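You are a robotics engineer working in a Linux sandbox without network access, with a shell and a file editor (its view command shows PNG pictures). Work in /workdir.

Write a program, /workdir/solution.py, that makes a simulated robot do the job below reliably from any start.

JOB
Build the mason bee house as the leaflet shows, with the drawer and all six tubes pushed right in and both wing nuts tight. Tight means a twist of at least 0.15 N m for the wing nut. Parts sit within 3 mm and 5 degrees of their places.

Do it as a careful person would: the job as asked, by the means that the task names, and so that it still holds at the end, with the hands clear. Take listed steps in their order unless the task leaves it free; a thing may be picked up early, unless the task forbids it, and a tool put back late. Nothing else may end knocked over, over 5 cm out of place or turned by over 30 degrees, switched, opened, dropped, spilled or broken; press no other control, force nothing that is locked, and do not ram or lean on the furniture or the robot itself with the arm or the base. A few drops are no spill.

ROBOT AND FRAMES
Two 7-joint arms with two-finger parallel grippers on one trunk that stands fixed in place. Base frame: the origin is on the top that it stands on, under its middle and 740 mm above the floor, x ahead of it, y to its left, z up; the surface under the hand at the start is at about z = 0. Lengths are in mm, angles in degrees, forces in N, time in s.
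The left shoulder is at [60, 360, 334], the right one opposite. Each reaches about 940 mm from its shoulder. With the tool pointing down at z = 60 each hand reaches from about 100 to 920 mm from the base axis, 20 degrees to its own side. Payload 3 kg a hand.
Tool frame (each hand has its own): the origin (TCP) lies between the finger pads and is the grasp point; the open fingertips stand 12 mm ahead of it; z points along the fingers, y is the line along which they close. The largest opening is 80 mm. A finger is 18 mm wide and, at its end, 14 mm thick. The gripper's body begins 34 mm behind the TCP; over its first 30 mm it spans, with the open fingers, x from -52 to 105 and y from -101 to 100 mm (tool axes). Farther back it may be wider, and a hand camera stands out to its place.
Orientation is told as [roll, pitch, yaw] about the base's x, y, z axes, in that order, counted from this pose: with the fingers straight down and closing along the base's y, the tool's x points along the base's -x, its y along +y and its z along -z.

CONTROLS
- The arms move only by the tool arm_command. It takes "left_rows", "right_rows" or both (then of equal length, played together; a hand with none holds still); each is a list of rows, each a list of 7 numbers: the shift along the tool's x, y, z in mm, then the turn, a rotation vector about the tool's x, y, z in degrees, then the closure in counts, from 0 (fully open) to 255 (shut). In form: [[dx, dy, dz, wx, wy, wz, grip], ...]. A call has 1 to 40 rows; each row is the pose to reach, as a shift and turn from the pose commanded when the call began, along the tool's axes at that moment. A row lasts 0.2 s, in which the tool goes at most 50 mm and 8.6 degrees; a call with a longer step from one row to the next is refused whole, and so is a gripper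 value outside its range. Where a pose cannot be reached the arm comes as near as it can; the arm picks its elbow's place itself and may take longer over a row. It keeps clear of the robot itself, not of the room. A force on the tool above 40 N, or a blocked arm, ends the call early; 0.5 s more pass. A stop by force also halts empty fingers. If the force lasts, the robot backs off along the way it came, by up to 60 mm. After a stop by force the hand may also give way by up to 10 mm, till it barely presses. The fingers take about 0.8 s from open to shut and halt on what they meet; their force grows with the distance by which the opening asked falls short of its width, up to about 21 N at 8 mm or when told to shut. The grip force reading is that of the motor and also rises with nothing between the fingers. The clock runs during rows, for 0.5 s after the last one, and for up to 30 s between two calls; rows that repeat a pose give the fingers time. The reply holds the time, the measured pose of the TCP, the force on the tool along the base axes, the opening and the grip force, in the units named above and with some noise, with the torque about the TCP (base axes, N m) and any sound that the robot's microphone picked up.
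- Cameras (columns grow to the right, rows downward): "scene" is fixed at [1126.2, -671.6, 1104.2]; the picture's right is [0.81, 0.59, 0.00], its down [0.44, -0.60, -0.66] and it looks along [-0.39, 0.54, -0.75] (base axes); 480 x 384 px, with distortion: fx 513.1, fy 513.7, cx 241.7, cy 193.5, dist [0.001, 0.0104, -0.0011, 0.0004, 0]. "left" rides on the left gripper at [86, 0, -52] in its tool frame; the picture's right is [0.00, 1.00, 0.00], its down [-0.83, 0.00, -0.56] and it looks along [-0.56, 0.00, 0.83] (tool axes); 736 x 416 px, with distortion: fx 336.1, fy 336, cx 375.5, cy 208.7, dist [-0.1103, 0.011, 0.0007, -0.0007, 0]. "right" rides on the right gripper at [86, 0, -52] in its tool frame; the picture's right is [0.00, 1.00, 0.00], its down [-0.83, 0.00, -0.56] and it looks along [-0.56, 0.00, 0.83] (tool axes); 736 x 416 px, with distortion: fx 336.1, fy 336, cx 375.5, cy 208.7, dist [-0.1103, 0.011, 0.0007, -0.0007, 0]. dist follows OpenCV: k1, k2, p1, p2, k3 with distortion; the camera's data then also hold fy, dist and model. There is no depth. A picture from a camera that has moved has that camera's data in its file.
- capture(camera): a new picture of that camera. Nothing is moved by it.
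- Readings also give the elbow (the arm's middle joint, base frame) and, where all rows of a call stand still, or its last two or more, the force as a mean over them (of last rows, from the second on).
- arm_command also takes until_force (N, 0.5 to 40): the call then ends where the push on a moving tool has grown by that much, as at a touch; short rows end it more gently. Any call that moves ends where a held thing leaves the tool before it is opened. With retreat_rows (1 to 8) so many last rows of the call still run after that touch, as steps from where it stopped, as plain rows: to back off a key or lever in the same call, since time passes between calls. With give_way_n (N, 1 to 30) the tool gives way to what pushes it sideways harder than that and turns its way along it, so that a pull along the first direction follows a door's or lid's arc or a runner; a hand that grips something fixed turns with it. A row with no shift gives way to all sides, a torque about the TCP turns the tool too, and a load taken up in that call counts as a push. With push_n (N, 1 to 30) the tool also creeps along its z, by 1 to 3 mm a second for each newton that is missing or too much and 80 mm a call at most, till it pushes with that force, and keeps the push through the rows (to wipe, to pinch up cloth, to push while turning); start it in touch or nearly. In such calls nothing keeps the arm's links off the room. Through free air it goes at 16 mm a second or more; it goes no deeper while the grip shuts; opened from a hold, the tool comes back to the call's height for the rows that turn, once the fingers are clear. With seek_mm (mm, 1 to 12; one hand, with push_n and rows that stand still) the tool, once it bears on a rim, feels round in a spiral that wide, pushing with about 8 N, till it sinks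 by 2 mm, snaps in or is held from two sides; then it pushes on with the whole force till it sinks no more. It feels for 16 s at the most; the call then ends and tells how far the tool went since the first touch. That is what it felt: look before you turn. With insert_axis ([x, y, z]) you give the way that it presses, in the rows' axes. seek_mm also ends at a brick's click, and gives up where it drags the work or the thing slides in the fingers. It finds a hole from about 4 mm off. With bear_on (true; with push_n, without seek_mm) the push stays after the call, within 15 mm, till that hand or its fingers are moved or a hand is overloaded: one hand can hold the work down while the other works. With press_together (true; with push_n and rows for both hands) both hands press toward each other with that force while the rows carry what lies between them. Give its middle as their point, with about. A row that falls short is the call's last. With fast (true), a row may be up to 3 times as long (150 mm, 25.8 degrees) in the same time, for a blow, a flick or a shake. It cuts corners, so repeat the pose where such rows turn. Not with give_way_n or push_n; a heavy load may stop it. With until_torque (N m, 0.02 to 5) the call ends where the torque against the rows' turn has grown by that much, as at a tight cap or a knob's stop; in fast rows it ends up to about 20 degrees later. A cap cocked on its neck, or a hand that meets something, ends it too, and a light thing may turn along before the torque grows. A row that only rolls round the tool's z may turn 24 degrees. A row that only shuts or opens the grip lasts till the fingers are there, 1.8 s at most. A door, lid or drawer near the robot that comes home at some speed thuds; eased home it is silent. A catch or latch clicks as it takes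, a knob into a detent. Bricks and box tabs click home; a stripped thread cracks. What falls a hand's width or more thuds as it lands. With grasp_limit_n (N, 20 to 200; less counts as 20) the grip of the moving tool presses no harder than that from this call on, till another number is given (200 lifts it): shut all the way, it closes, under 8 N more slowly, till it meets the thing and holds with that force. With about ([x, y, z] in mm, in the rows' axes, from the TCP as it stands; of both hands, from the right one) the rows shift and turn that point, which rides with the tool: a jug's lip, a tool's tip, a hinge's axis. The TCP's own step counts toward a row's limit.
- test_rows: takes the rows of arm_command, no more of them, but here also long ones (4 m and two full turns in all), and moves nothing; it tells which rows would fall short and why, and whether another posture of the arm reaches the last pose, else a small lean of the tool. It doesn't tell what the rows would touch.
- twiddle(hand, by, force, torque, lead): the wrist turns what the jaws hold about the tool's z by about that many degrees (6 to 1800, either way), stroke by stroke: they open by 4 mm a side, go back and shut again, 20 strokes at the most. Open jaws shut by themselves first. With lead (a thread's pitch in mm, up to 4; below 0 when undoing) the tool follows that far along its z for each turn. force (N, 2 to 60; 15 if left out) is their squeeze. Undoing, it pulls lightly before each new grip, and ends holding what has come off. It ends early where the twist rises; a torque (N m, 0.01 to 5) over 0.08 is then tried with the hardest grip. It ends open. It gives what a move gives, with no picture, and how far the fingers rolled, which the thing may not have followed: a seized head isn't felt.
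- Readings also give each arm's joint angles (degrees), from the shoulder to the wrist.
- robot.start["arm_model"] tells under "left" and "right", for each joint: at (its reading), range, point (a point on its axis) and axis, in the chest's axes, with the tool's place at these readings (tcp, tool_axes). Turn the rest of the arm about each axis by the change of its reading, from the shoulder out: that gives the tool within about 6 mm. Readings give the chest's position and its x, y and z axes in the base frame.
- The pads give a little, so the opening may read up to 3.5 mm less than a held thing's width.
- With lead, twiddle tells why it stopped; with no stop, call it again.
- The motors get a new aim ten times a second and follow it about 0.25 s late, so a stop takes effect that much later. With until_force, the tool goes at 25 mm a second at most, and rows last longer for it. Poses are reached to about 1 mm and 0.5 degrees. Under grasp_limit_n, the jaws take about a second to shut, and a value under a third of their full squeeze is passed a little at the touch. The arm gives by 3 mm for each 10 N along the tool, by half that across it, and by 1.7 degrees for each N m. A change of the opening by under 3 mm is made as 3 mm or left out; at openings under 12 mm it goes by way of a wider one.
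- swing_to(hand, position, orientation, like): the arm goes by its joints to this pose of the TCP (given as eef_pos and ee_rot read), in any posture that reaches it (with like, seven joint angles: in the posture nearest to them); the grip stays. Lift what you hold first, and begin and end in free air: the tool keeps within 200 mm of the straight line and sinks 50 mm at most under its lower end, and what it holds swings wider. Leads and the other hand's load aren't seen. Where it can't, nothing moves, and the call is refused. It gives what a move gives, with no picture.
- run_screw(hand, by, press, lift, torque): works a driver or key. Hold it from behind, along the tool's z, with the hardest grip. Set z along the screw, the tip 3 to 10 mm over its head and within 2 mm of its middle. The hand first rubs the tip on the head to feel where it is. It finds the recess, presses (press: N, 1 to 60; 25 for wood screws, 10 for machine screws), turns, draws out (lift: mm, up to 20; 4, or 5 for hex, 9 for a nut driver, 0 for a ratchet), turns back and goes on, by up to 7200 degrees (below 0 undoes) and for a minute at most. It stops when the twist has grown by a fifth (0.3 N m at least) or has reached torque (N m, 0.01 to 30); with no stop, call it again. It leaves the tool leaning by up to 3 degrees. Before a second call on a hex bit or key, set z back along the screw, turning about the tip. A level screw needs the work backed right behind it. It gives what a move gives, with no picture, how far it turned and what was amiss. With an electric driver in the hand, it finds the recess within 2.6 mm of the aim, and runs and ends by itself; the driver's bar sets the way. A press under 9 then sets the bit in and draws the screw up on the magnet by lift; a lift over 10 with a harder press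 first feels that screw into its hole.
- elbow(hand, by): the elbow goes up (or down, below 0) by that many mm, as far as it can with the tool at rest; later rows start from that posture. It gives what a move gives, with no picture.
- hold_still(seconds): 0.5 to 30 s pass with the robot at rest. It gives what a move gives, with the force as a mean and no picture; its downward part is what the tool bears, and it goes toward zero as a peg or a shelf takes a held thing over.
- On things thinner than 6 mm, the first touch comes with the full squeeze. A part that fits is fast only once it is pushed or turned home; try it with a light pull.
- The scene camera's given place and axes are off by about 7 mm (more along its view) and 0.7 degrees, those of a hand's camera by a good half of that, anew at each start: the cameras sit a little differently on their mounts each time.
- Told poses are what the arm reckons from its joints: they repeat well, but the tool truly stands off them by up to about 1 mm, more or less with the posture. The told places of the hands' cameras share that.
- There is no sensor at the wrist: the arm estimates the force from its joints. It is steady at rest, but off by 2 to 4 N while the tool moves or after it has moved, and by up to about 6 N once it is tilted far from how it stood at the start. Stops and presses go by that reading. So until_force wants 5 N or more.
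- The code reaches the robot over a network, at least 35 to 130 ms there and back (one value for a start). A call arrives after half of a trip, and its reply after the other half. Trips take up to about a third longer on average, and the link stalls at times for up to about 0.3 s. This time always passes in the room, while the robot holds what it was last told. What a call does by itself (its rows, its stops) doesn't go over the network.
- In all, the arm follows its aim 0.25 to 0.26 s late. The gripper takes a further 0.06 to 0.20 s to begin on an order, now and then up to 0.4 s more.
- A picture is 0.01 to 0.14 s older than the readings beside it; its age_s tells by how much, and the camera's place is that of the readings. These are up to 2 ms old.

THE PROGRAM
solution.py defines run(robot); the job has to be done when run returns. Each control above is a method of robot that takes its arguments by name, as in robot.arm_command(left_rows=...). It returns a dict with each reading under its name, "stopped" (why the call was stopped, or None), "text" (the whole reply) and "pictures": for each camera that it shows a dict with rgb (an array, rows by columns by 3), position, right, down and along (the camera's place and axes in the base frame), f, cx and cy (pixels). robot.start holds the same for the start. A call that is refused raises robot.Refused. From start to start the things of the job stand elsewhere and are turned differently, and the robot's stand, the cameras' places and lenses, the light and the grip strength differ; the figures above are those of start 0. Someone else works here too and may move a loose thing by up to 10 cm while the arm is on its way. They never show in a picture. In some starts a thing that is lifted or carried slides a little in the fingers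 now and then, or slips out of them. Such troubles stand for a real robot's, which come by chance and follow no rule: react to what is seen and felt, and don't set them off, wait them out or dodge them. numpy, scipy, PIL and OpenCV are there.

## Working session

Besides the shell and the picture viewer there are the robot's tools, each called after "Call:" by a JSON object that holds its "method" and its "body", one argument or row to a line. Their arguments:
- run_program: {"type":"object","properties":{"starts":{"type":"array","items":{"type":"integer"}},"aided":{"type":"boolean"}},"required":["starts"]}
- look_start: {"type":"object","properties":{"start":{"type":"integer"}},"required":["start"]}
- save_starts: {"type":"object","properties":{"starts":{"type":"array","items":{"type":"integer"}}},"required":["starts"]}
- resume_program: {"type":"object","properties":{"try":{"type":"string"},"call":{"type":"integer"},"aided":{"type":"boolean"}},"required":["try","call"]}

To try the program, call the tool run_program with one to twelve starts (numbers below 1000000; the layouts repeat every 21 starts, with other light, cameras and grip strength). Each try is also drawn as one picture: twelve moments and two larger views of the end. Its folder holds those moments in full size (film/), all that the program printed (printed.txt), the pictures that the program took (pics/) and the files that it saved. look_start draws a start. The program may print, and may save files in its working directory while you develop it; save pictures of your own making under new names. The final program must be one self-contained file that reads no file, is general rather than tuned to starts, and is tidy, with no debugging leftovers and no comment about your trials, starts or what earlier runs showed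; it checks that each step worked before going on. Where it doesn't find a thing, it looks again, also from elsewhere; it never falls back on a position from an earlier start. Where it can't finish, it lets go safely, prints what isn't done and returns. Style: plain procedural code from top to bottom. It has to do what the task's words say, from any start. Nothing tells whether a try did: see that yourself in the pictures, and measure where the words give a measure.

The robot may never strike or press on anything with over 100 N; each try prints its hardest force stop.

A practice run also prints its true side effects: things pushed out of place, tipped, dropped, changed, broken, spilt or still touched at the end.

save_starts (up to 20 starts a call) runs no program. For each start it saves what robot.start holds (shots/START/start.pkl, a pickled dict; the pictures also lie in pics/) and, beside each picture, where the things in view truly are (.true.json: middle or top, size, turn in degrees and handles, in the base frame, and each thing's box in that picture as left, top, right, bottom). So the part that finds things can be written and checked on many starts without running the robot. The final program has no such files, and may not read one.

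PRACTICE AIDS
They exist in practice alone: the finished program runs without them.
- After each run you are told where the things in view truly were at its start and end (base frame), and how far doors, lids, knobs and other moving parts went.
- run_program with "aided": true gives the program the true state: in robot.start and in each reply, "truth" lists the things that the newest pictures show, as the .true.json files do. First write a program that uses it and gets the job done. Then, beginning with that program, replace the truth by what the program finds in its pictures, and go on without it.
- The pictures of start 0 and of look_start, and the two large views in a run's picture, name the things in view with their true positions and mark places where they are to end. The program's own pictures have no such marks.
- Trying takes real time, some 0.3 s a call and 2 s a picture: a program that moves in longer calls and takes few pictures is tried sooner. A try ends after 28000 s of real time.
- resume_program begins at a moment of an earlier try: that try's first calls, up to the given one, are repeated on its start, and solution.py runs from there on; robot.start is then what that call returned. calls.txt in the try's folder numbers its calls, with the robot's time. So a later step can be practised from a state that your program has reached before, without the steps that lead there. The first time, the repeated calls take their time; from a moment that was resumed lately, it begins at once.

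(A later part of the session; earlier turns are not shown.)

```bash
cd /workdir && cat src/c_eye.py src/d_find.py
```

```text
# ---------------------------------------------------------------- pictures and edge fitting

CAMERA = shift(86, 0, -52)
CAMERA[:3, :3] = np.array([[0, 1, 0], [-0.8265, 0, -0.5629], [-0.5629, 0, 0.8265]]).T


def look(hand):
    """A picture of the hand's camera, with all that is needed to measure in it."""
    order("hold_still", seconds=0.5)
    picture = ROBOT["robot"].capture(camera=hand)["pictures"][hand]
    return make_view(hand, picture, tool_of(hand), gap_of(hand))


def make_view(hand, picture, tool, gap):
    light = cv2.GaussianBlur(np.sqrt(picture["rgb"].astype(np.float32) + 10), (0, 0), 0.8)
    tint = 2 * np.log(light[..., [0, 2]] / light[..., [1]])
    return {"hand": hand, "tool": tool, "gap": gap, "light": light, "tint": tint, "fields": {},
            "focus": np.array([picture["f"], picture["fy"]]), "centre": np.array([picture["cx"], picture["cy"]]),
            "dist": np.array(picture["dist"])}


def hues_of(view):
    """The view without its light and shade, so that only changes of colour make edges."""
    return {**view, "light": np.exp(np.insert(view["tint"], 1, 0, axis=2) / 2), "fields": {}}


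def edge_field(view, blur):
    """The direction of the picture's edges, as twice their angle, with even faint ones at full strength."""
    if blur not in view["fields"]:
        a, b = (cv2.Sobel(np.log(view["light"]), cv2.CV_32F, *axis) / 2 for axis in ((1, 0), (0, 1)))
        size = np.sqrt((a * a + b * b).sum(2)) + 1e-6
        doubled = np.dstack([(b * b - a * a).sum(2), -2 * (a * b).sum(2)])
        view["fields"][blur] = cv2.GaussianBlur(doubled * (np.minimum(size / 0.1, 1) / size ** 2)[..., None], (0, 0), blur)
    return view["fields"][blur]


def camera_of(view):
    return view["tool"] @ CAMERA @ MOUNT[view["hand"]]


def project(view, points):
    """The pixels at which points show. Those behind the camera or far aside fall outside the picture."""
    local = apply(inverse(camera_of(view)), points)
    x, y = np.moveaxis(local[..., :2] / np.maximum(local[..., 2:], 1e-3), -1, 0)
    k1, k2, p1, p2, k3 = view["dist"]
    r = np.minimum(x * x + y * y, 3)
    scale = 1 + r * (k1 + r * (k2 + r * k3))
    bent = [x * scale + 2 * p1 * x * y + p2 * (r + 2 * x * x), y * scale + p1 * (r + 2 * y * y) + 2 * p2 * x * y]
    return np.clip(np.stack(bent, -1) * view["focus"] + view["centre"], -1e4, 1e4)


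def sample(image, pixels):
    pixels = pixels.astype(np.float32)
    return cv2.remap(image, pixels[..., 0], pixels[..., 1], cv2.INTER_LINEAR, borderMode=cv2.BORDER_REPLICATE)


def in_picture(view, pixels, margin=4):
    return ((pixels > margin) & (pixels < np.array(view["light"].shape[1::-1]) - 1 - margin)).all(-1)


def hidden(points, eye, boxes, grow):
    """Which points the boxes hide from the eye."""
    way = eye - points
    way[np.abs(way) < 1e-9] = 1e-9
    a = (boxes[:, :, 0] - grow - points[:, None]) / way[:, None]
    b = (boxes[:, :, 1] + grow - points[:, None]) / way[:, None]
    enter, leave = np.minimum(a, b).max(2), np.maximum(a, b).min(2)
    return ((enter < leave) & (leave > 0) & (enter < 1)).any(1)


def own_edges(model, eye):
    """The edge points and directions that a shape shows to an eye, in the shape's frame."""
    points, ways = [model["points"]], [model["ways"]]
    for middle, axis, radius, half, bores in model["rods"]:
        along, sight = np.eye(3)[axis], eye - middle
        out = sight - along * sight[axis]
        near = min(radius / np.linalg.norm(out), 1)
        out /= np.linalg.norm(out)
        for side in (-1, 1):
            rim = middle + radius * (near * out + side * np.sqrt(1 - near ** 2) * np.cross(along, out))
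            flank = line_edges([rim - along * (half - 1), rim + along * (half - 1)], min(3, half / 3))
            ring, ring_ways = ring_edges(middle + side * half * along, axis, radius, 28)
            shown = ((ring - middle) @ out > near * radius) | (side * sight[axis] > half)
            points += [flank[0], ring[shown]]
            ways += [flank[1], ring_ways[shown]]
            for bore in bores if side * sight[axis] > half else ():
                ring, ring_ways = ring_edges(middle + side * half * along, axis, bore)
                points.append(ring)
                ways.append(ring_ways)
    for outline, outline_ways, half in model["plates"]:
        rim = ((np.cross((0, 1, 0), outline_ways) * (eye - outline)).sum(1) > 0) & (abs(eye[1]) < np.linalg.norm(eye) / 4)
        for side in (-1, 1):
            shown = rim | (side * eye[1] > half)
            points.append(outline[shown] + (0, side * half, 0))
            ways.append(outline_ways[shown])
    points, ways = np.vstack(points), np.vstack(ways)
    shown = ~hidden(points, eye, model["core"], -0.15)
    return points[shown], ways[shown]


def shown_edges(view, name, pose):
    """The edge points and directions of a thing at a pose that neither the fingers nor other things hide.

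    The shell comes with the parts that are built in.
    """
    eye = camera_of(view)[:3, 3]
    group = {name: pose, **{part: pose @ local for part, local in FITTED.items() if name == "shell"}}
    edges = []
    for owner, (part, at) in enumerate(group.items()):
        points, ways = own_edges(shape_of(part), apply(inverse(at), eye))
        edges.append(np.c_[apply(at, points), ways @ at[:3, :3].T, np.full(len(points), owner)])
    edges = np.vstack(edges)
    edges = edges[in_picture(view, project(view, edges[:, :3]))]
    covers = [(view["tool"], finger_boxes(view["gap"]), 0.8, -1)] if name != "pads" else []
    covers += [(at, shape_of(n)["solid"], -0.4, owner) for owner, (n, at) in enumerate(group.items()) if len(group) > 1]
    covers += [(at, shape_of(n)["solid"], -0.4, -1) for n, at in PLACE.items() if n not in group and n not in BOARDS]
    covers += [(view["tool"] @ grasp, shape_of(n)["solid"], 0.5, -1) for hand, (n, grasp) in HELD.items()
               if n != name and hand == view["hand"]]
    for at, boxes, grow, owner in covers:
        back = inverse(at)
        edges = edges[(edges[:, 6] == owner) | ~hidden(apply(back, edges[:, :3]), apply(back, eye), boxes, grow)]
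    return edges[:, :3], edges[:, 3:6]


def match_edges(view, name, pose, reach):
    """For each shown edge point: how far off the picture's edge lies, how strong it is, and that offset's slope."""
    points, ways = shown_edges(view, name, pose)
    pixels = project(view, points)
    along = project(view, points + ways) - pixels
    length = np.linalg.norm(along, axis=1)
    keep = length > 0.25
    if keep.sum() < 4:
        return np.zeros((0, 3)), np.zeros(0), np.zeros(0), np.zeros((0, 3))
    points, pixels, along = points[keep], pixels[keep], along[keep] / length[keep, None]
    across = np.c_[-along[:, 1], along[:, 0]]
    steps = np.arange(-reach - 1.5, reach + 1.6, 0.5)
    cuts = pixels[:, None] + steps[:, None] * across[:, None]
    profile = sum(sample(view["light"], cuts + a * along[:, None]) for a in (-1.5, 0, 1.5))
    contrast = 2 * np.linalg.norm(profile[:, 2:] - profile[:, :-2], axis=2) / profile.mean((1, 2))[:, None]
    steps = steps[1:-1]
    peak = (contrast[:, 1:-1] >= contrast[:, 2:]) & (contrast[:, 1:-1] > contrast[:, :-2])
    merit = peak * np.sqrt(contrast[:, 1:-1]) * np.exp(-0.7 * (steps[1:-1] / reach) ** 2)
    best, row = merit.argmax(1) + 1, np.arange(len(points))
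    a, b, c = contrast[row, best - 1], contrast[row, best], contrast[row, best + 1]
    offset = steps[best] + 0.5 * np.clip(0.5 * (a - c) / np.minimum(a - 2 * b + c, -1e-9), -1, 1)
    slope = np.stack([((project(view, points + 0.1 * e) - pixels) * across).sum(1) / 0.1 for e in np.eye(3)], 1)
    return points, offset, np.where(merit.max(1) > 0, b, 0), slope


def leverage(points, slope, pose):
    """How shifts and turns of a frame, along its own axes, move edge points across the picture."""
    return np.hstack([slope @ pose[:3, :3], np.radians(np.cross(points - pose[:3, 3], slope)) @ pose[:3, :3]])


def adjust(views, poses, freedom, reaches, cameras=(), pads=False):
    """Moves things, and the named hands' cameras on their mounts, till their edges meet those in the pictures.

    freedom tells how far each of a thing's three shifts and three turns may be expected to be off.
    With pads, the borders of the fully open fingers' pads count too, which sets the cameras right at close range.
    """
    names, poses = list(poses), dict(poses)
    stiffness = 1 / np.r_[np.tile(freedom, len(names)), np.tile([4, 4, 7, 0.4, 0.4, 0.4], len(cameras))] ** 2
    total = np.zeros(len(stiffness))
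    for reach in reaches:
        slopes, offsets, weights = [], [], []
        for view in views:
            for i, (name, pose) in enumerate([*poses.items()] + [("pads", view["tool"])] * pads):
                points, offset, contrast, slope = match_edges(view, name, pose, reach)
                rows = np.zeros((len(points), len(total)))
                if name in poses:
                    rows[:, 6 * i:6 * i + 6] = leverage(points, slope, pose @ shift(*shape_of(name)["middle"]))
                if view["hand"] in cameras:
                    k = 6 * (len(names) + cameras.index(view["hand"]))
                    rows[:, k:k + 6] = -leverage(points, slope, camera_of(view))
                slopes.append(rows)
                offsets.append(offset)
                weights.append(np.clip((contrast - 0.02) / 0.13, 0, 1))
        slopes, offsets, weights = np.vstack(slopes), np.concatenate(offsets), np.concatenate(weights)
        step = np.zeros(len(total))
        for scale in np.geomspace(reach / 2, max(0.5, reach / 6), 5):
            trust = weights / (1 + ((offsets - slopes @ step) / scale) ** 2)
            step = np.linalg.solve(slopes.T @ (slopes * trust[:, None]) + np.diag(stiffness),
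                                   slopes.T @ (trust * offsets) - stiffness * total)
        total += step
        moves = [shift(*s[:3]) @ turn(*s[3:]) for s in step.reshape(-1, 6)]
        for name, move in zip(names, moves):
            middle = shift(*shape_of(name)["middle"])
            poses[name] = poses[name] @ middle @ move @ inverse(middle)
        for hand, move in zip(cameras, moves[len(names):]):
            MOUNT[hand] = MOUNT[hand] @ move
    return poses


def agreement(views, name, pose):
    """The share of a thing's shown edge points that lie on an edge of the pictures; 0 if hardly any show."""
    met = [(np.abs(offset) < 1.1) * np.clip(contrast / 0.08, 0, 1) * (contrast > 0.03)
           for _, offset, contrast, _ in (match_edges(view, name, pose, 3) for view in views)]
    met = np.concatenate(met)
    return met.mean() if len(met) > 25 else 0.0


STANDING = (10, 10, 0.3, 0.1, 0.1, 10)
LOOSE = (10, 10, 5, 5, 5, 10)
FREEDOM = {"shell": STANDING, "tube board": STANDING, "roof board": STANDING, "leaflet": (10, 10, 10, 1, 5, 5)}


def fit(views, name, pose, freedom=STANDING, reaches=(8, 5, 3, 2, 2)):
    pose = adjust(views, {name: pose}, freedom, reaches)[name]
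    return pose, agreement(views, name, pose)


def alignment(view, points, ways, offsets, blur):
    """How well some edges run along those of the picture, for each of some shifts."""
    if len(points) < 25:
        return np.zeros(len(offsets))
    angles = 2 * np.arctan2(*(project(view, points + ways) - project(view, points)).T[::-1])
    pixels = project(view, points + offsets[:, None])
    met = (sample(edge_field(view, blur), pixels) * np.c_[np.cos(angles), np.sin(angles)]).sum(2)
    return (met * in_picture(view, pixels, 1)).mean(1)


def sweep(view, name, pose, count=4):
    """The poses, up to 24 mm and 8 degrees from a given one, at which a standing thing best suits a picture."""
    points, ways = shown_edges(view, name, pose)
    if len(points) < 25:
        return []
    chosen = np.linspace(0, len(points) - 1, min(len(points), 160)).astype(int)
    middle, steps, yaws = points.mean(0), np.arange(-24, 24.1, 1.5), np.arange(-8, 8.1, 1)
    offsets = np.array([(x, y, 0) for x in steps for y in steps])
    turns = [flat(*middle, yaw) @ shift(*-middle) for yaw in yaws]
    scores = np.array([alignment(view, apply(turned, points[chosen]), ways[chosen] @ turned[:3, :3].T, offsets, 2)
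                       for turned in turns])
    poses = []
    for _ in range(count):
        i, j = np.unravel_index(scores.argmax(), scores.shape)
        poses.append(shift(*offsets[j]) @ turns[i] @ pose)
        scores[max(i - 2, 0):i + 3, np.linalg.norm(offsets - offsets[j], axis=1) < 4] = -1
    return poses


def view_pose(turned, target, distance):
    """The tool's pose, turned like the one given, that has the target a little above the middle of its picture."""
    pose = turned.copy()
    pose[:3, 3] = target - turned[:3, :3] @ apply(CAMERA, (0, -0.12 * distance, distance))
    return pose


# ---------------------------------------------------------------- finding things
# A thing is sought by its level edges and its colours, in plans that the pictures give of these levels.

CELL = 2.5
ORANGE, PALE, BROWN = (0.38, -0.44), (0.22, -0.3), (0.27, -0.3)      # log(red / green), log(blue / green)
GREEN, YELLOW, BLUE = (-0.39, -0.3), (0.23, -1.15), (-0.25, 0.16)


def patch(xs, ys, z):
    return np.array([(x, y, z) for x in xs for y in ys], float)


# kind -> height of its origin at rest, the turn after which it looks the same, levels of its edges, its colours
LOOKS = {
    "shell": (0, 360, (135,), [(ORANGE, patch((-70, 70), range(-70, 80, 20), 135)),
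                               (ORANGE, patch(range(-50, 51, 20), (76,), 135))]),
    "roof": (8, 180, (10, 25.5), [(GREEN, patch((-80, -40, 40, 80), (-85, -40, 40, 85), 10))]),
    "block": (7, 180, (66, 83.2), [(PALE, patch((-52, -25, 25, 52), (-42, -15, 15, 42), 66))]),
    "drawer": (7, 360, (23.8, 25.6), [(YELLOW, patch(range(-50, 51, 10), (-26.5,), 25.6)),
                                      (PALE, patch(range(-50, 51, 20), (46,), 23.8))]),
    "guard": (8, 180, (87,), [(GREEN, patch(range(-60, 61, 8), (0,), 87))]),
    "tube": (22.5, 180, (0,), [(BROWN, patch((-2, 2), range(-55, 56, 10), 0))]),
    "tube board": (0, 180, (7.5,), [(BLUE, patch((-95, -30, 30, 95), (-145, -70, 0, 70, 145), 7.5))]),
    "roof board": (0, 180, (7.5,), [(BLUE, patch((-110, -40, 40, 110), (-150, -70, 0, 70, 150), 7.5))]),
    "leaflet": (0, 360, (0, 87.4, 167.8), [(GREEN, patch((80, 100, 120), (13, 23, 33), 44))]),
}
RECLINED = turn(-28, 0, 0)


def table_tint(views):
    """The tint of the brighter, nearly white part of what the views show of the work area."""
    spots = patch(range(250, 600, 8), range(-450, 450, 8), 0)
    tints = []
    for view in views:
        pixels = project(view, spots)
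        pixels = pixels[None, in_picture(view, pixels)]
        tint, light = sample(view["tint"], pixels)[0], sample(view["light"], pixels)[0, :, 1]
        plain = np.abs(tint).max(1) < 0.27
        tints.append(tint[plain & (light > np.median(light[plain]))])
    return np.median(np.vstack(tints), 0)


def free_pixels(view, names=(), grow=2):
    """Where the picture shows neither the fingers, nor what they hold, nor the named things."""
    mask = np.full(view["light"].shape[:2], 255, np.uint8)
    covers = [(view["tool"], finger_boxes(view["gap"]))] + [(PLACE[n], shape_of(n)["solid"]) for n in names]
    if view["hand"] in HELD:
        name, grasp = HELD[view["hand"]]
        covers.append((view["tool"] @ grasp, shape_of(name)["solid"]))
    for pose, boxes in covers:
        for box in boxes:
            points = apply(pose, skin([box + [-grow, grow]], 40))
            points = points[apply(inverse(camera_of(view)), points)[:, 2] > 10]
            if len(points):
                cv2.fillConvexPoly(mask, cv2.convexHull(project(view, points).astype(np.int32)), 0)
    return (cv2.erode(mask, np.ones((5, 5)), borderValue=0) > 0).astype(np.float32)


def plan_grid(centre, reach):
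    steps = [np.arange(-int(r / CELL), int(r / CELL) + 1) * CELL + c for c, r in zip(centre, reach)]
    return np.stack(np.meshgrid(*steps, [0.0], indexing="ij"), -1)[:, :, 0]


def plan_of(views, masks, grid, height, measure):
    """The mean over the views of what a measure gives on a level, seen from above."""
    total, count = 0, 0.3
    for view, mask in zip(views, masks):
        pixels = project(view, grid + (0, 0, height))
        shown = sample(mask, pixels)[..., None]
        total, count = total + shown * measure(view, pixels), count + shown
    return (total / count).astype(np.float32)


def edge_measure(view, pixels):
    """The edges' strength and direction, the latter as twice their angle."""
    plan = np.log(sample(view["light"], pixels))
    a, b = (cv2.Sobel(plan, cv2.CV_32F, *axis) / 2 for axis in ((0, 1), (1, 0)))
    size = np.sqrt((a * a + b * b).sum(2)) + 1e-6
    doubled = np.dstack([(b * b - a * a).sum(2), -2 * (a * b).sum(2)])
    return doubled * (np.minimum(size / 0.2, 1) / size ** 2)[..., None]


def likeness(tint, colour):
    return np.exp(-0.5 * ((tint - colour) ** 2).sum(-1) / (0.05 + 0.16 * np.linalg.norm(colour)) ** 2)


def candidates(views, name, centre, reach, count, rest=None):
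    """The likeliest poses of a thing that stands within reach of a centre, best first."""
    kind = kind_of(name)
    usual, period, levels, colours = LOOKS[kind]
    rest = usual if rest is None else rest
    stance = RECLINED if kind == "leaflet" else np.eye(4)
    points, ways = own_edges(SHAPES[kind], apply(inverse(stance), (0, 0, 1e4)))
    points, ways = apply(stance, points), ways @ stance[:3, :3].T
    level = np.abs(points[:, 2:] - levels)
    chosen = ((level.min(1) < 0.3) & (np.abs(ways[:, 2]) < 0.1)).nonzero()[0]
    chosen = chosen[np.linspace(0, len(chosen) - 1, 70).astype(int)]
    points, level = points[chosen], level[chosen].argmin(1)
    angles = np.degrees(np.arctan2(ways[chosen, 1], ways[chosen, 0]))
    rim = int(np.linalg.norm(points[:, :2], axis=1).max() / CELL) + 3
    grid = plan_grid(centre, np.add(reach, rim * CELL))
    house = ("shell", *FITTED) if name in ("shell", *FITTED) else ()
    covers = [n for n in PLACE if n != name and n not in BOARDS + TUBES + NUTS + house]
    masks = [free_pixels(view, covers, -2) for view in views]
    edges = []
    for height in levels:
        field = cv2.GaussianBlur(plan_of(views, masks, grid, rest + height, edge_measure), (0, 0), 0.8)
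        edges.append([field @ np.float32([np.cos(a), np.sin(a)]) for a in np.radians(np.arange(0, 360, 20))])
    paints = [plan_of(views, masks, grid, rest + spots[0, 2],
                      lambda v, pixels: likeness(sample(v["tint"], pixels) - WHITE[v["hand"]], colour)[..., None])[..., 0]
              for colour, spots in colours]
    rows, columns = np.array(grid.shape[:2]) - 2 * rim
    best, best_yaw = np.full((rows, columns), -9, np.float32), np.zeros((rows, columns))
    painted = np.vstack([spots for _, spots in colours])
    for yaw in range(0, period, 3):
        layers = [[edges[k][int(round((a + yaw) / 10)) % 18] for k, a in zip(level, angles)],
                  [paint for paint, (_, spots) in zip(paints, colours) for _ in spots]]
        score = 0
        for weight, plans, spots in zip((1, 0.5), layers, (points, painted)):
            votes = np.zeros((rows, columns), np.float32)
            for plan, (i, j) in zip(plans, np.round(apply(turn(0, 0, yaw), spots)[:, :2] / CELL).astype(int) + rim):
                votes += plan[i:i + rows, j:j + columns]
            score = score + weight * votes / len(spots)
        best_yaw[score > best] = yaw
        best = np.maximum(best, score)
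    found = []
    for _ in range(count):
        i, j = np.unravel_index(best.argmax(), best.shape)
        found.append((flat(*grid[i + rim, j + rim, :2], rest, best_yaw[i, j]) @ stance, best[i, j]))
        best[max(i - 5, 0):i + 6, max(j - 5, 0):j + 6] = -9
    return found


def clutter(view, mask):
    """Where the picture has sharp edges of all directions close together, apart from those of the boards."""
    mask = mask.copy()
    for name in BOARDS:
        rims = apply(PLACE[name], box_edges(shape_of(name)["boxes"], 2)[0])
        for x, y in project(view, rims).astype(int):
            cv2.circle(mask, (x, y), 2, 0, -1)
    a, b = (cv2.Sobel(np.log(view["light"]), cv2.CV_32F, *axis) / 2 for axis in ((1, 0), (0, 1)))
    size = np.sqrt((a * a + b * b).sum(2)) + 1e-6
    weight = mask * np.clip((size - 0.06) / 0.2, 0, 1) / size ** 2
    width = view["focus"][0] * 7 / camera_of(view)[2, 3]
    xx, xy, yy = (cv2.GaussianBlur(part.sum(2) * weight, (0, 0), width) for part in (a * a, a * b, b * b))
    return (xx + yy - np.hypot(xx - yy, 2 * xy)) * width / 6


def in_area(points, margin):
    """Which points lie, along the table, within a margin of the boards. What stands beyond them is not known."""
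    frame = inverse(PLACE["tube board"])
    ends = np.vstack([apply(frame @ PLACE[name], shape_of(name)["points"]) for name in BOARDS])[:, 0]
    along = apply(frame, points)[..., 0]
    return (along > ends.min() - margin) & (along < ends.max() + margin)


def nut_spots(views, centre, reach, count, margin):
    """Places where something small lies on a board or within a margin of one, the most striking first."""
    grid = plan_grid(centre, reach)
    masks = [free_pixels(view, [n for n in PLACE if n not in BOARDS], 3) for view in views]
    for view, mask in zip(views, masks):
        view["clutter"] = clutter(view, mask)
    score = plan_of(views, masks, grid, 10, lambda v, pixels: np.sqrt(sample(v["clutter"], pixels).clip(0))[..., None])
    score = cv2.GaussianBlur(score, (0, 0), 1)
    near = [(np.abs(apply(inverse(PLACE[name]), grid)[..., :2]) < shape_of(name)["high"][:2] + margin).all(2)
            for name in BOARDS]
    score[~((near[0] | near[1]) & in_area(grid, 90))] = 0
    for hand in HANDS:
        score[np.linalg.norm(grid[..., :2] - ROBOT[hand]["points"][0, :2], axis=2) < 150] = 0
    spots = []
    for _ in range(count):
        i, j = np.unravel_index(score.argmax(), score.shape)
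        spots.append(grid[i, j] + (0, 0, ground_at(grid[i, j])))
        score[np.linalg.norm(grid - grid[i, j], axis=2) < 24] = 0
    return spots


def hole_darkness(views, pose):
    """How much darker the block's holes are than the wood between them, if it has this pose."""
    darkness = []
    for view in views:
        sight = apply(inverse(pose), camera_of(view)[:3, 3]) - (0, -50, 33)
        spots = [project(view, apply(pose, np.add(HOLES, (aside, 0, 0)))) for aside in (0, 15)]
        shown = sample(free_pixels(view, [n for n in PLACE if n != "block" and n not in BOARDS], -3), spots[0][None])[0] > 0.5
        if -sight[1] > 0.12 * np.linalg.norm(sight) and shown.sum() > 2:
            hole, wood = (sample(view["light"], pixels[None, shown]).mean() for pixels in spots)
            darkness.append(np.log(wood / hole))
    return np.median(darkness) if darkness else None


def ground_at(spot):
    """The height of the table or the board at a spot."""
    on = [(np.abs(apply(inverse(PLACE[name]), spot)[..., :2]) < shape_of(name)["high"][:2]).all(-1) for name in BOARDS]
    return 8.0 * (on[0] | on[1])


def resting(views, name, pose):
    """Fits a thing's pose. If it lies level at a height where things rest, it is taken to be exactly there."""
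    if name in TUBES:
        racked = "rack" not in PLACE or (np.abs(apply(inverse(PLACE["rack"]), pose[:3, 3])[:2] + (0, 88)) < (92, 30)).all()
        return fit(views, name, flat(*pose[:2, 3], 22.5 if racked else ground_at(pose[:3, 3]) + 6.5, yaw_of(pose)))
    pose, score = fit(views, name, pose, FREEDOM.get(name, LOOSE))
    for height in (0, 8):
        if lean_of(pose) < 1.5 and abs(pose[2, 3] - height) < 3.5:
            return fit(views, name, flat(*pose[:2, 3], height, yaw_of(pose)), reaches=(3, 2))
    return pose, score


def find(views, name, centre, reach):
    """Looks for a thing in the views and notes its pose. Tells whether it was found."""
    fits = []
    starts = candidates(views, name, centre, reach, 12 if name in TUBES else 3) if views else []
    if views and name in TUBES and SLOTS:
        starts += candidates(views, name, centre, reach, 8, rest=11)
    for pose, _ in starts:
        pose, score = resting(views, name, pose)
        twins = [apply(inverse(PLACE[n]), pose[:3, 3]) for n in TUBES if name in TUBES and n != name and n in PLACE]
        if all((np.abs(twin) > (10, 100, 20)).any() for twin in twins) and (not SLOTS or in_area(pose[:3, 3], 110)):
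            fits.append((score, pose))
    score, pose = max(fits, key=lambda entry: entry[0], default=(0, None))
    if score < 0.55:
        return False
    if name == "block":
        front, back = hole_darkness(views, pose), hole_darkness(views, pose @ turn(0, 0, 180))
        if front is None and back is None:
            return False
        if (0.1 if front is None else front) < (0.1 if back is None else back):
            pose = resting(views, name, pose @ turn(0, 0, 180))[0]
    put(name, pose)
    return True


def laid(height, roll, pitch):
    return shift(0, 0, height) @ turn(0, roll, 0) @ turn(pitch, 0, 0) @ shift(0, 0, -8.5)


LYING, UPSET = laid(6.9, 0, 90), laid(8.5, 0, 180)
# How a nut can rest: upright, upside down, on its hub, rolled onto a wing or tipped onto both.
# With each go the turn after which it looks the same and its freedom.
STANCES = ([(stance, 180, (2, 2, 1, 0.3, 0.3, 8)) for stance in (np.eye(4), UPSET)]
           + [(laid(6.9, roll, 90), 360, (2, 0.7, 2, 1, 8, 2)) for roll in (0, -18, 18)]
           + [(laid(6.1, 0, 123), 360, (2, 1, 2, 2, 6, 4))])


def nut_scores(views, name, pose, offsets):
    """How well a nut's outline meets the pictures' edges, for each of some shifts of a pose."""
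    total = np.zeros(len(offsets))
    for view in views:
        points, ways = shown_edges(view, name, pose)
        if len(points):
            pixels = project(view, points)
            angles = 2 * np.arctan2(*(project(view, points + ways) - pixels).T[::-1])
            moved = project(view, points.mean(0) + offsets) - project(view, points.mean(0))
            blur = 0.7 if apart(camera_of(view), pose)[0] > 160 else 1.1
            met = sample(edge_field(view, blur), pixels + moved[:, None]) * np.c_[np.cos(angles), np.sin(angles)]
            total += met.sum((1, 2)) / max(len(points), 115)
    return total / len(views)


def nut_at(views, name, spot, reach, rises=(0,)):
    """Tells whether a nut shows near a spot, or some heights above it, and notes its pose.

    One that doesn't stand is noted as lying level on its hub. A faint match counts only where the nut was seen before.
    """
    steps = np.linspace(-reach, reach, min(2 * reach + 1, 101))
    offsets = np.vstack([patch(steps, steps, z) for z in rises])
    twins = [middle_of(twin) for twin in NUTS if twin != name and twin in PLACE]
    for twin in twins:
        offsets = offsets[np.linalg.norm(spot + offsets - twin, axis=1) > 16]
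    if spot[2] < 20 and len(views) > 1:
        grounds = [ground_at(spot + offsets + (x, y, 0)) for x in (-9, 9) for y in (-9, 9)]
        offsets = np.vstack([offsets[(np.min(grounds, 0) <= z) & (np.max(grounds, 0) >= z)] + (0, 0, z - spot[2])
                             for z in (0, 8)])
    fits = []
    for stance, period, freedom in STANCES:
        starts = []
        for yaw in range(0, period, 10):
            scores = nut_scores(views, name, flat(*spot, yaw) @ stance, offsets)
            starts.append((scores.max(), flat(*spot + offsets[scores.argmax()], yaw) @ stance))
        for _, start in sorted(starts, key=lambda entry: -entry[0])[:3]:
            pose = adjust(views, {name: start}, freedom, (3, 2, 2))[name]
            if all(np.linalg.norm(apply(pose, (0, 0, 8.5)) - twin) > 13 for twin in twins):
                score = nut_scores(views, name, pose, np.zeros((1, 3)))[0] * agreement(views, name, pose)
                fits.append((score * (0.8 if stance is UPSET else 1), pose))
    score, pose = max(fits, key=lambda entry: entry[0], default=(0, np.eye(4)))
    stance = np.eye(4) if lean_of(pose) < 45 else LYING if lean_of(pose) < 160 else UPSET
    x, y, z = apply(pose, (0, 0, 8.5)) - apply(stance, (0, 0, 8.5))
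    yaw = np.degrees(np.arctan2(pose[0, 2], -pose[1, 2])) if stance is LYING else yaw_of(pose)
    pose = flat(x, y, z if z > 20 else 8 * (z > 4), yaw) @ stance
    if score > 0.19:
        put(name, pose)
    return score > 0.1 and name in PLACE and apart(pose, PLACE[name])[0] < 3.5
```

```bash
cd /workdir && cat src/e_plan.py
```

```text
# ---------------------------------------------------------------- planning

BLOCK_HOME = shift(0, 19.5, 47.7)
HOMES = {"drawer": shift(0, -52.5, 11.7), "block": BLOCK_HOME, "guard": shift(0, -71.7, 47.7), "roof": shift(0, -6, 136)}
TUBE_HOMES = [shift(x, -15, z - 0.7) for x, _, z in HOLES]      # in the block's frame, the lower row first


def grasps(width, opening, points, turns):
    """Grasps: the tool's pose in the thing's frame, the width between the pads and the opening to come with."""
    return [(shift(*point) @ aimed(*angles), width, opening) for angles in turns for point in points]


ACROSS, ALONG = ((0, 0), (180, 0)), ((90, 0), (-90, 0))
GRASPS = {
    "shell": grasps(12, 34, [(x, 76.5, 118) for x in (0, 15, -15)], ACROSS)
    + grasps(12, 26, [(x, 76.5, 128) for x in (25, -25)], ACROSS),
    "drawer": grasps(7, 17, [(19, -26.5, 24)], ACROSS[:1]) + grasps(7, 17, [(-19, -26.5, 24)], ACROSS[1:]),
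    "block": grasps(17.8, 38, [(0, 0, 80)], ALONG) + grasps(17.8, 38, [(0, 15, 80), (0, -15, 80)], ALONG)
    + grasps(17.8, 38, [(0, 0, 83)], [(90, -20), (-90, -20)]),
    "guard": grasps(6, 26, [(0, 0, 84), (20, 0, 84), (-20, 0, 84)], ACROSS),
    "roof": grasps(20, 40, [(0, 0, 24), (0, 20, 24), (0, -20, 24)], ALONG),
    "tube": grasps(13, 19, [(0, -59.5, 3)], [(90, 33), (90, 26), (90, 40)]),
}
MOVING_GRASPS = {
    "drawer": grasps(7, 17, [(19, -26.5, 24), (-19, -26.5, 24)], ACROSS)
    + grasps(5.1, 15, [(-57.2, 10, 24), (57.2, 10, 24)], ALONG) + grasps(5.2, 15, [(0, 45.8, 24)], ACROSS),
    "block": GRASPS["block"]
    + grasps(17.8, 38, [(0, 0, 83)], [(heading, lean) for lean in (20, -42, 42) for heading in (90, -90)]),
    "tube": grasps(13, 19, [(0, y, 7) for y in (0, 15, -15, 35, -35)], ALONG)
    + grasps(13, 19, [(0, y, 14.3) for y in (0, 30, -30)], ALONG),
}

# kind -> where it begins to enter the house and where it is let go, as shifts from its home
WAYS = {"drawer": ((0, -78.5, 1.8), (0, -29, 0.6)), "block": ((0, 0, 87.5), (0, 0, 0)),
        "guard": ((0, 0, 87.5), (0, 0, 0)), "roof": ((0, 0, 20), (0, 0, -1)), "tube": ((0, -95, 0.9), (0, -37, 0.7))}
# kind -> the point that is pushed on, and the leans of the tool that can do it
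PUSHES = {"drawer": ((0, -48.5, 13), (35, 25, 45)), "tube": ((0, -60, 0), (58, 65))}
FINGER_EDGE = shift(9, 0, 12)
# kind -> how far from home a part's farthest corner may seem to be
SLACK = {"drawer": 1.5, "tube": 1.3, "block": 2.5, "guard": 2.8, "roof": 5.5}


def put(name, pose):
    """Notes where a thing is. The shell and the parts that are built in go together."""
    if name in FITTED:
        name, pose = "shell", pose @ inverse(FITTED[name])
    PLACE[name] = pose
    if name == "shell":
        PLACE.update({part: pose @ local for part, local in FITTED.items()})


def without(name, test, *arguments, **options):
    """What a test gives if a thing is out of the way."""
    stood = PLACE.pop(name)
    result = test(*arguments, **options)
    PLACE[name] = stood
    return result


def hands_for(name):
    """The hands, the one whose shoulder is nearer to the thing first."""
    return sorted(HANDS, key=lambda hand: np.linalg.norm(ROBOT[hand]["points"][0] - middle_of(name)))


def floor_of(name):
    """The height of what a nut rests on."""
    lowest = apply(PLACE[name], (0, 0, 8.5))[2] - 7.5
    return min((0, 8, apply(PLACE["roof"], (0, 0, 10))[2]), key=lambda level: abs(level - lowest))


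def pinch(name, point, heading, lean, above=0):
    """The tool's pose in a nut's frame that has a point between the pads and the fingertips just clear of the floor."""
    pose = aimed(heading, lean)
    height = floor_of(name) + above + 1.4 + np.abs(pose[2, :3]) @ FINGER_EDGE[:3, 3]
    pose[:3, 3] = point + pose[:3, 2] * (height - point[2]) / pose[2, 2]
    return inverse(PLACE[name]) @ pose


def hub_grasps(name):
    hub = apply(PLACE[name], (0, 0, 4.6))
    return [(pinch(name, hub, yaw_of(PLACE[name]) + side, 0, 0.8), 12.6, 30) for side in (0, 180)]


def wing_grasps(name):
    """Grasps of a nut by the tips of its wings. That of a lying nut has the camera above when the nut is stood up."""
    pose = PLACE[name]
    turns = [(yaw_of(pose) + side, 0) for side in (90, -90)]
    if lean_of(pose) > 45:
        turns = [(np.degrees(np.arctan2(pose[1, 2], pose[0, 2])), lean) for lean in (0, -10)]
    return [(pinch(name, apply(pose, (0, 0, 13)), *angles), 33, 42) for angles in turns]


def nut_grasps(name):
    """The grasps with which a nut can be stood up. One that is upside down has none."""
    lean = lean_of(PLACE[name])
    return (wing_grasps(name) if lean < 160 else []) + (hub_grasps(name) if lean < 45 else [])


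def topplings(name):
    """Grasps beside a nut that is upside down: as the fingers close, the one pushes it over."""
    middle, yaw = middle_of(name), yaw_of(PLACE[name])
    return [(pinch(name, apply(flat(*middle, yaw), (0, aside, 0)), yaw + side, lean, 9), 24, 54)
            for lean in (0, -22, 22) for aside in (12, -12) for side in (0, 180)]


def nut_pinches(name, turns, stances):
    """Grasps round a nut's middle, turned by some angles from its wings. A stance is height, lean and shift."""
    middle, yaw = apply(PLACE[name], (0, 0, 7.5)), yaw_of(PLACE[name])
    return [(pinch(name, apply(flat(*middle, yaw + angle), (aside + lean / 8, 0, 0)), yaw + angle, lean, above),
             12, 42 if angle % 180 else 30) for above, lean, aside in stances for angle in turns]


def moving_grasps(name):
    """Grasps that do for moving a thing aside."""
    if name not in NUTS:
        return MOVING_GRASPS.get(kind_of(name), GRASPS[kind_of(name)])
    return nut_pinches(name, (0, 180, 90, -90, 105, -75, 75, -105), ((0, 0, 0), (0, -22, 0), (0, 0, 5), (0, 0, -5)))


def rough_grasps(name):
    """Grasps that may get a nut out of a cramped spot, though it turns in them or they take it above a board's edge."""
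    stances = [(above, lean, aside) for above, aside in ((0, 0), (0, 5), (0, -5), (8, 0)) for lean in (0, -25, 25, 45)]
    return nut_pinches(name, sorted(range(0, 360, 15), key=lambda angle: abs(wrap(4 * angle))), stances)


def takings(name, options, hands=None):
    """The hands and grasps by which a thing can be taken, each with the pose that the thing is then said to have."""
    for hand in hands or hands_for(name):
        poses = [PLACE[name]]
        if name in TUBES:
            way = poses[0][:3, 1] * np.sign(poses[0][:3, 1] @ (ROBOT[hand]["points"][0] - poses[0][:3, 3]))
            level = flat(*poses[0][:3, 3], np.degrees(np.arctan2(-way[0], way[1]))) @ turn(np.degrees(way[2]), 0, 0)
            poses = [level, level @ turn(0, 0, 180)] if options is GRASPS["tube"] else poses
        for pose in poses:
            for grasp in options:
                if passable(hand, [raised(pose @ grasp[0], 55), pose @ grasp[0]], grasp[2], (name,)):
                    yield hand, grasp, pose


def way_in(name):
    """The direction in which a part goes in, in its own frame."""
    return np.array([0, 1, 0] if kind_of(name) in PUSHES else [0, 0, -1])


def on_way(name, home, depth):
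    """The part's pose when it has entered the house by so much."""
    return PLACE["shell"] @ home @ shift(*WAYS[kind_of(name)][0] + depth * way_in(name))


def way_of(name, home):
    """The part's poses clear of the house and where it is let go."""
    return on_way(name, home, -40 if name in TUBES else -16), PLACE["shell"] @ home @ shift(*WAYS[kind_of(name)][1])


def plan_part(name, home, spare=5, hands=None):
    """A taking with which the part can also be built in, or None."""
    way = way_of(name, home)
    if load_room(name, way[0], ("shell", *FITTED, *BOARDS)) < 5 + spare / 2:
        return None
    for hand, grasp, pose in takings(name, GRASPS[kind_of(name)], hands):
        if without(name, passable, hand, [at @ grasp[0] for at in way], grasp[2], ("shell",), spare):
            return hand, grasp, pose
    return None


def best_plan(name, home):
    """As plan_part, by the nearer hand if it has some room to spare."""
    plans = (plan_part(name, home, spare, [hand]) for spares in ((9, 5), (2,)) for hand in hands_for(name) for spare in spares)
    return next(filter(None, plans), None)


def plan_push(name, home, hands=HANDS, spare=5):
    """A hand, and its pose when its shut fingers have pushed the part home, or None."""
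    point, leans = PUSHES[kind_of(name)]
    end = PLACE["shell"] @ home @ shift(*point) @ shift(-0.12 * home[0, 3], 0, 0)
    back = shift(*end[:3, 1] * (WAYS[kind_of(name)][1][1] - 15))
    for hand in hands:
        for lean in leans:
            pose = end @ aimed(90, lean) @ inverse(FINGER_EDGE)
            if without(name, passable, hand, [back @ pose, pose], 0, spare=spare):
                return hand, pose
    return None


def plan_backing(hand, home, postures, spare=4):
    """The pose in which a hand's shut fingers stand behind the shell, in line with the push on a part, or None."""
    for height in home[2, 3] + np.array([10, 30]):
        for lean in (55, 42, 68):
            for aside in (0, 25, -25, 50, -50):
                edge = shift(home[0, 3], 83.5 + 13.5 * abs(np.sin(np.radians(aside))), np.clip(height, 45, 122))
                pose = PLACE["shell"] @ edge @ aimed(aside - 90, lean) @ inverse(FINGER_EDGE)
                if all(passable(hand, [pose @ shift(0, 0, -25), pose], 0, ("shell", *FITTED), spare, other_joints=joints)
                       for joints in postures):
                    return pose
    return None


def drawer_goes_in(spare):
    return goes_in("drawer", HOMES["drawer"], spare)


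def supposing(homes, drift, test, *arguments):
    """What a test gives once some more parts are built in and the house has been pushed back by so much."""
    places, fitted = dict(PLACE), dict(FITTED)
    FITTED.update({**homes, **fitted})
    put("shell", PLACE["shell"] @ shift(0, drift, 0))
    result = test(*arguments)
    for table, before in ((PLACE, places), (FITTED, fitted)):
        table.clear()
        table.update(before)
    return result


def goes_in(name, home, spare):
    """Whether a part is built in or can be. A tube may be tight, so the other hand has to get behind the house."""
    if name in FITTED:
        return True
    plan = plan_part(name, home, spare)
    if plan is None or kind_of(name) not in PUSHES:
        return plan is not None
    push = plan_push(name, home, (plan[0], other(plan[0])), spare)
    return bool(push) and (name == "drawer" or plan_backing(other(push[0]), home, [solve(*push)], spare / 2) is not None)


def in_reach(name, ways, grips=moving_grasps):
    """Whether a thing can be taken in so many ways."""
    return len(list(islice(takings(name, grips(name)), ways))) == ways


def stud_in_reach(stud, spare):
    return any(plan_turning(stud, hand, spare) for hand in HANDS)


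def averted(pose):
    """By how much the shell's front is turned away from the tubes' board."""
    x, y, _ = apply(inverse(pose), PLACE["tube board"][:3, 3])
    return abs(np.degrees(np.arctan2(x, -y)))


def rest_goes_in(spare):
    """Whether all the parts after the drawer can be built in where the shell stands, which gives way to the pushes."""
    end = PLACE["shell"] @ BLOCK_HOME @ shift(0, -75, 18) @ aimed(90, 58)
    if spare > 3 and averted(PLACE["shell"]) > 50 or solve(hands_for(TUBES[5])[0], end, spare=spare) is None:
        return False
    done, far = {"drawer": HOMES["drawer"]}, 20 + spare
    for name, home, drift in [("block", BLOCK_HOME, 0), (TUBES[0], BLOCK_HOME @ TUBE_HOMES[0], 0),
                              (TUBES[5], BLOCK_HOME @ TUBE_HOMES[2], far), ("guard", HOMES["guard"], far),
                              ("roof", HOMES["roof"], far)]:
        if not supposing(done, drift, goes_in, name, home, spare):
            return False
        if name == "guard" and not all(supposing(done, 8, in_reach, nut, spare // 4 * 2, rough_grasps)
                                       for nut in NUTS if nut in PLACE):
            return False
        done[name] = home
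    return all(supposing(done, 15, stud_in_reach, stud, spare // 2) for stud in STUDS)


def off_site(name):
    """Whether a thing is out of the space between the boards, where the house is built."""
    frame = inverse(PLACE["tube board"])
    x, y, _ = apply(frame, middle_of(name))
    return x * np.sign(apply(frame, middle_of("roof board"))[0]) < 100 or abs(y) > 180


def too_heavy(name):
    """Whether a thing is part of the house, and that has become too heavy to be lifted."""
    return "block" in FITTED and name in ("shell", *FITTED)


def house_room(step):
    """The room round the house after a shift."""
    return min(load_room(part, step @ PLACE[part], ("shell", *FITTED)) for part in ("shell", *FITTED))


def slides(name):
    """The poses of a part of the house to which the whole can be slid, short of the table's edge, the nearer ones first."""
    frame, found = inverse(PLACE["tube board"]), []
    least, edge = np.clip(house_room(np.eye(4)) - 1, 0.5, 6), min((frame @ PLACE[name])[1, 3] - 5, -60)
    for way in range(0, 360, 20):
        for twist in (0, 0.25, -0.25, 1, -1):
            for length in range(12, 160, 12):
                goal = shift(*apply(turn(0, 0, way), (length, 0, 0))) @ PLACE[name] @ turn(0, 0, twist * length)
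                if abs(twist * length) > 60 or (frame @ goal)[1, 3] < edge or house_room(goal @ inverse(PLACE[name])) < least:
                    break
                found.append((length * (1 + abs(twist)), goal))
    return [goal for _, goal in sorted(found, key=lambda entry: entry[0])]


def free_places(name):
    """Poses on and between the boards where a thing has room, the roomier and nearer ones first.

    Once the drawer is in, the shell had best face the tubes, with room behind it.
    """
    if too_heavy(name):
        return slides(name)
    if name in TUBES:
        empty = [slot for slot in SLOTS if distances(slot[None, :3, 3], (name,))[0] > 10]
        return sorted((slot @ turn(0, 0, yaw) for slot in empty for yaw in (0, 180)), key=lambda at: sum(apart(PLACE[name], at)))
    stance = np.eye(4)
    if name in NUTS:
        stance = shift(*-PLACE[name][:2, 3], -floor_of(name)) @ PLACE[name]
    frame = PLACE["tube board"]
    corners = np.vstack([apply(inverse(frame) @ PLACE[board], shape_of(board)["points"]) for board in BOARDS])
    body = apply(stance, shape_of(name)["skin"])
    low, high = body.min(0), body.max(0)
    foot = patch(*[np.linspace(a, b, int((b - a) / 12) + 2) for a, b in zip(low[:2], high[:2])], 7)
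    edge = max(20, 0.9 * (high - low)[:2].min() / 2)
    skip = (name, *FITTED) if name == "shell" else (name,)
    found = []
    for spot in apply(frame, patch(*[np.arange(a + edge, b - edge, 17) for a, b in
                                     zip(corners.min(0)[:2], corners.max(0)[:2])], 0)):
        ground = ground_at(spot)
        if distances(np.array([[*spot[:2], ground + 7]]), skip + BOARDS * bool(ground))[0] < edge:
            continue
        for yaw in range(0, 360, 15 if name == "shell" else 30):
            pose = flat(*spot[:2], ground, yaw_of(frame) + yaw)
            room = distances(apply(pose, foot), skip + BOARDS * bool(ground)).min()
            if room > 9 and (ground_at(apply(pose, foot * 1.05)) == ground).all():
                moved, turned = apart(PLACE[name], pose @ stance)
                if name == "shell" and FITTED:
                    moved, turned = moved / 2, 4 * averted(pose)
                    room = distances(apply(pose @ shift(0, 22, 0), foot), skip).min()
                found.append((moved + 0.3 * turned - 4 * min(room, 30), pose @ stance))
    return [pose for _, pose in sorted(found, key=lambda entry: entry[0])]


def plan_move(name, goal, options):
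    """One of some takings, and a height at which a thing can be moved to a pose with it, or None."""
    way = [between(PLACE[name], goal, share) for share in np.linspace(0, 1, 31)]
    for lift in (0,) if too_heavy(name) else (10, 19, 33, 48, 108):
        if not lift or min(load_room(name, raised(pose, lift - 3), FITTED if name == "shell" else ()) for pose in way) > 5:
            for hand, grasp, _ in options:
                tools = [raised(pose, max(lift - 3, 0)) @ grasp[0] for pose in way[::3]] + [goal @ grasp[0]]
                if without(name, passable, hand, tools, grasp[2]):
                    return hand, grasp, lift
            return None
    return None


def plan_place(name, need, grips):
    """A pose of a thing at which a need is met, with the move by one of some grasps that takes it there, or None."""
    start = PLACE[name]
    options = list(islice(takings(name, grips), 12))
    places = free_places(name) if options else []
    for spare, goals in ((14, places[:80]), (8, places[:700]), (3, places[:200])):
        for goal in goals:
            put(name, goal)
            fine = need(spare)
            put(name, start)
            move = fine and plan_move(name, goal, options)
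            if move:
                return goal, *move
    return None


STUDS = shift(-68, 0, 10), shift(68, 0, 10)                             # in the roof's frame
LEDGES = [shift(x, y, 10) for x in (-62, 62) for y in (-67, 67)]        # where a nut can be stood on the roof


def plan_standing(name, spare=5):
    """A taking with which a nut can be stood on the roof, and its pose there, or None."""
    for hand, grasp, _ in takings(name, nut_grasps(name)):
        goals = [PLACE["roof"] @ ledge @ turn(0, 0, yaw) for ledge in LEDGES for yaw in range(0, 360, 15)]
        goals = [goal for goal in goals if without(name, hand_room, goal @ grasp[0], grasp[2]) > 3.5]
        for need in (20, spare):
            for goal in goals:
                if without(name, passable, hand, [raised(goal, 45) @ grasp[0], goal @ grasp[0]], grasp[2], spare=need):
                    return hand, grasp, goal
    return None


def steadyings(hand, stud, postures, spare):
    """The poses in which a hand's shut fingers rest on the roof, across from a stud and clear of the other arm."""
    for lean in (55, 42, 68, 30):
        for y in (-72, 72):
            spot = PLACE["roof"] @ shift(-stud[0, 3], y, 10)
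            for aside in (0, 30, -30, 60, -60):
                pose = spot @ aimed(np.degrees(np.arctan2(-y, stud[0, 3])) + aside, lean) @ shift(9, 0, -12)
                if all(passable(hand, [raised(pose, 25), pose], 0, ("roof", "shell"), spare, other_joints=joints)
                       for joints in postures):
                    yield pose


def plan_turning(stud, hand, spare=5):
    """The pose from which a hand can turn a nut by half a turn while the other steadies the house, and its postures."""
    for heading in range(0, 360, 20):
        start = PLACE["roof"] @ stud @ shift(0, 0, 17) @ aimed(heading, 0)
        sweep = [start @ turn(0, 0, angle) for angle in range(0, 181, 45)]
        if passable(hand, [raised(start, 45)] + sweep, 42, NUTS, spare + 5):
            postures = follow(hand, start, sweep[2], solve(hand, start))
            postures = postures and postures + (follow(hand, sweep[2], sweep[4], postures[-1]) or [])
            if postures and next(steadyings(other(hand), stud, postures[::6], spare), None) is not None:
                return start, postures[::6]
    return None
```

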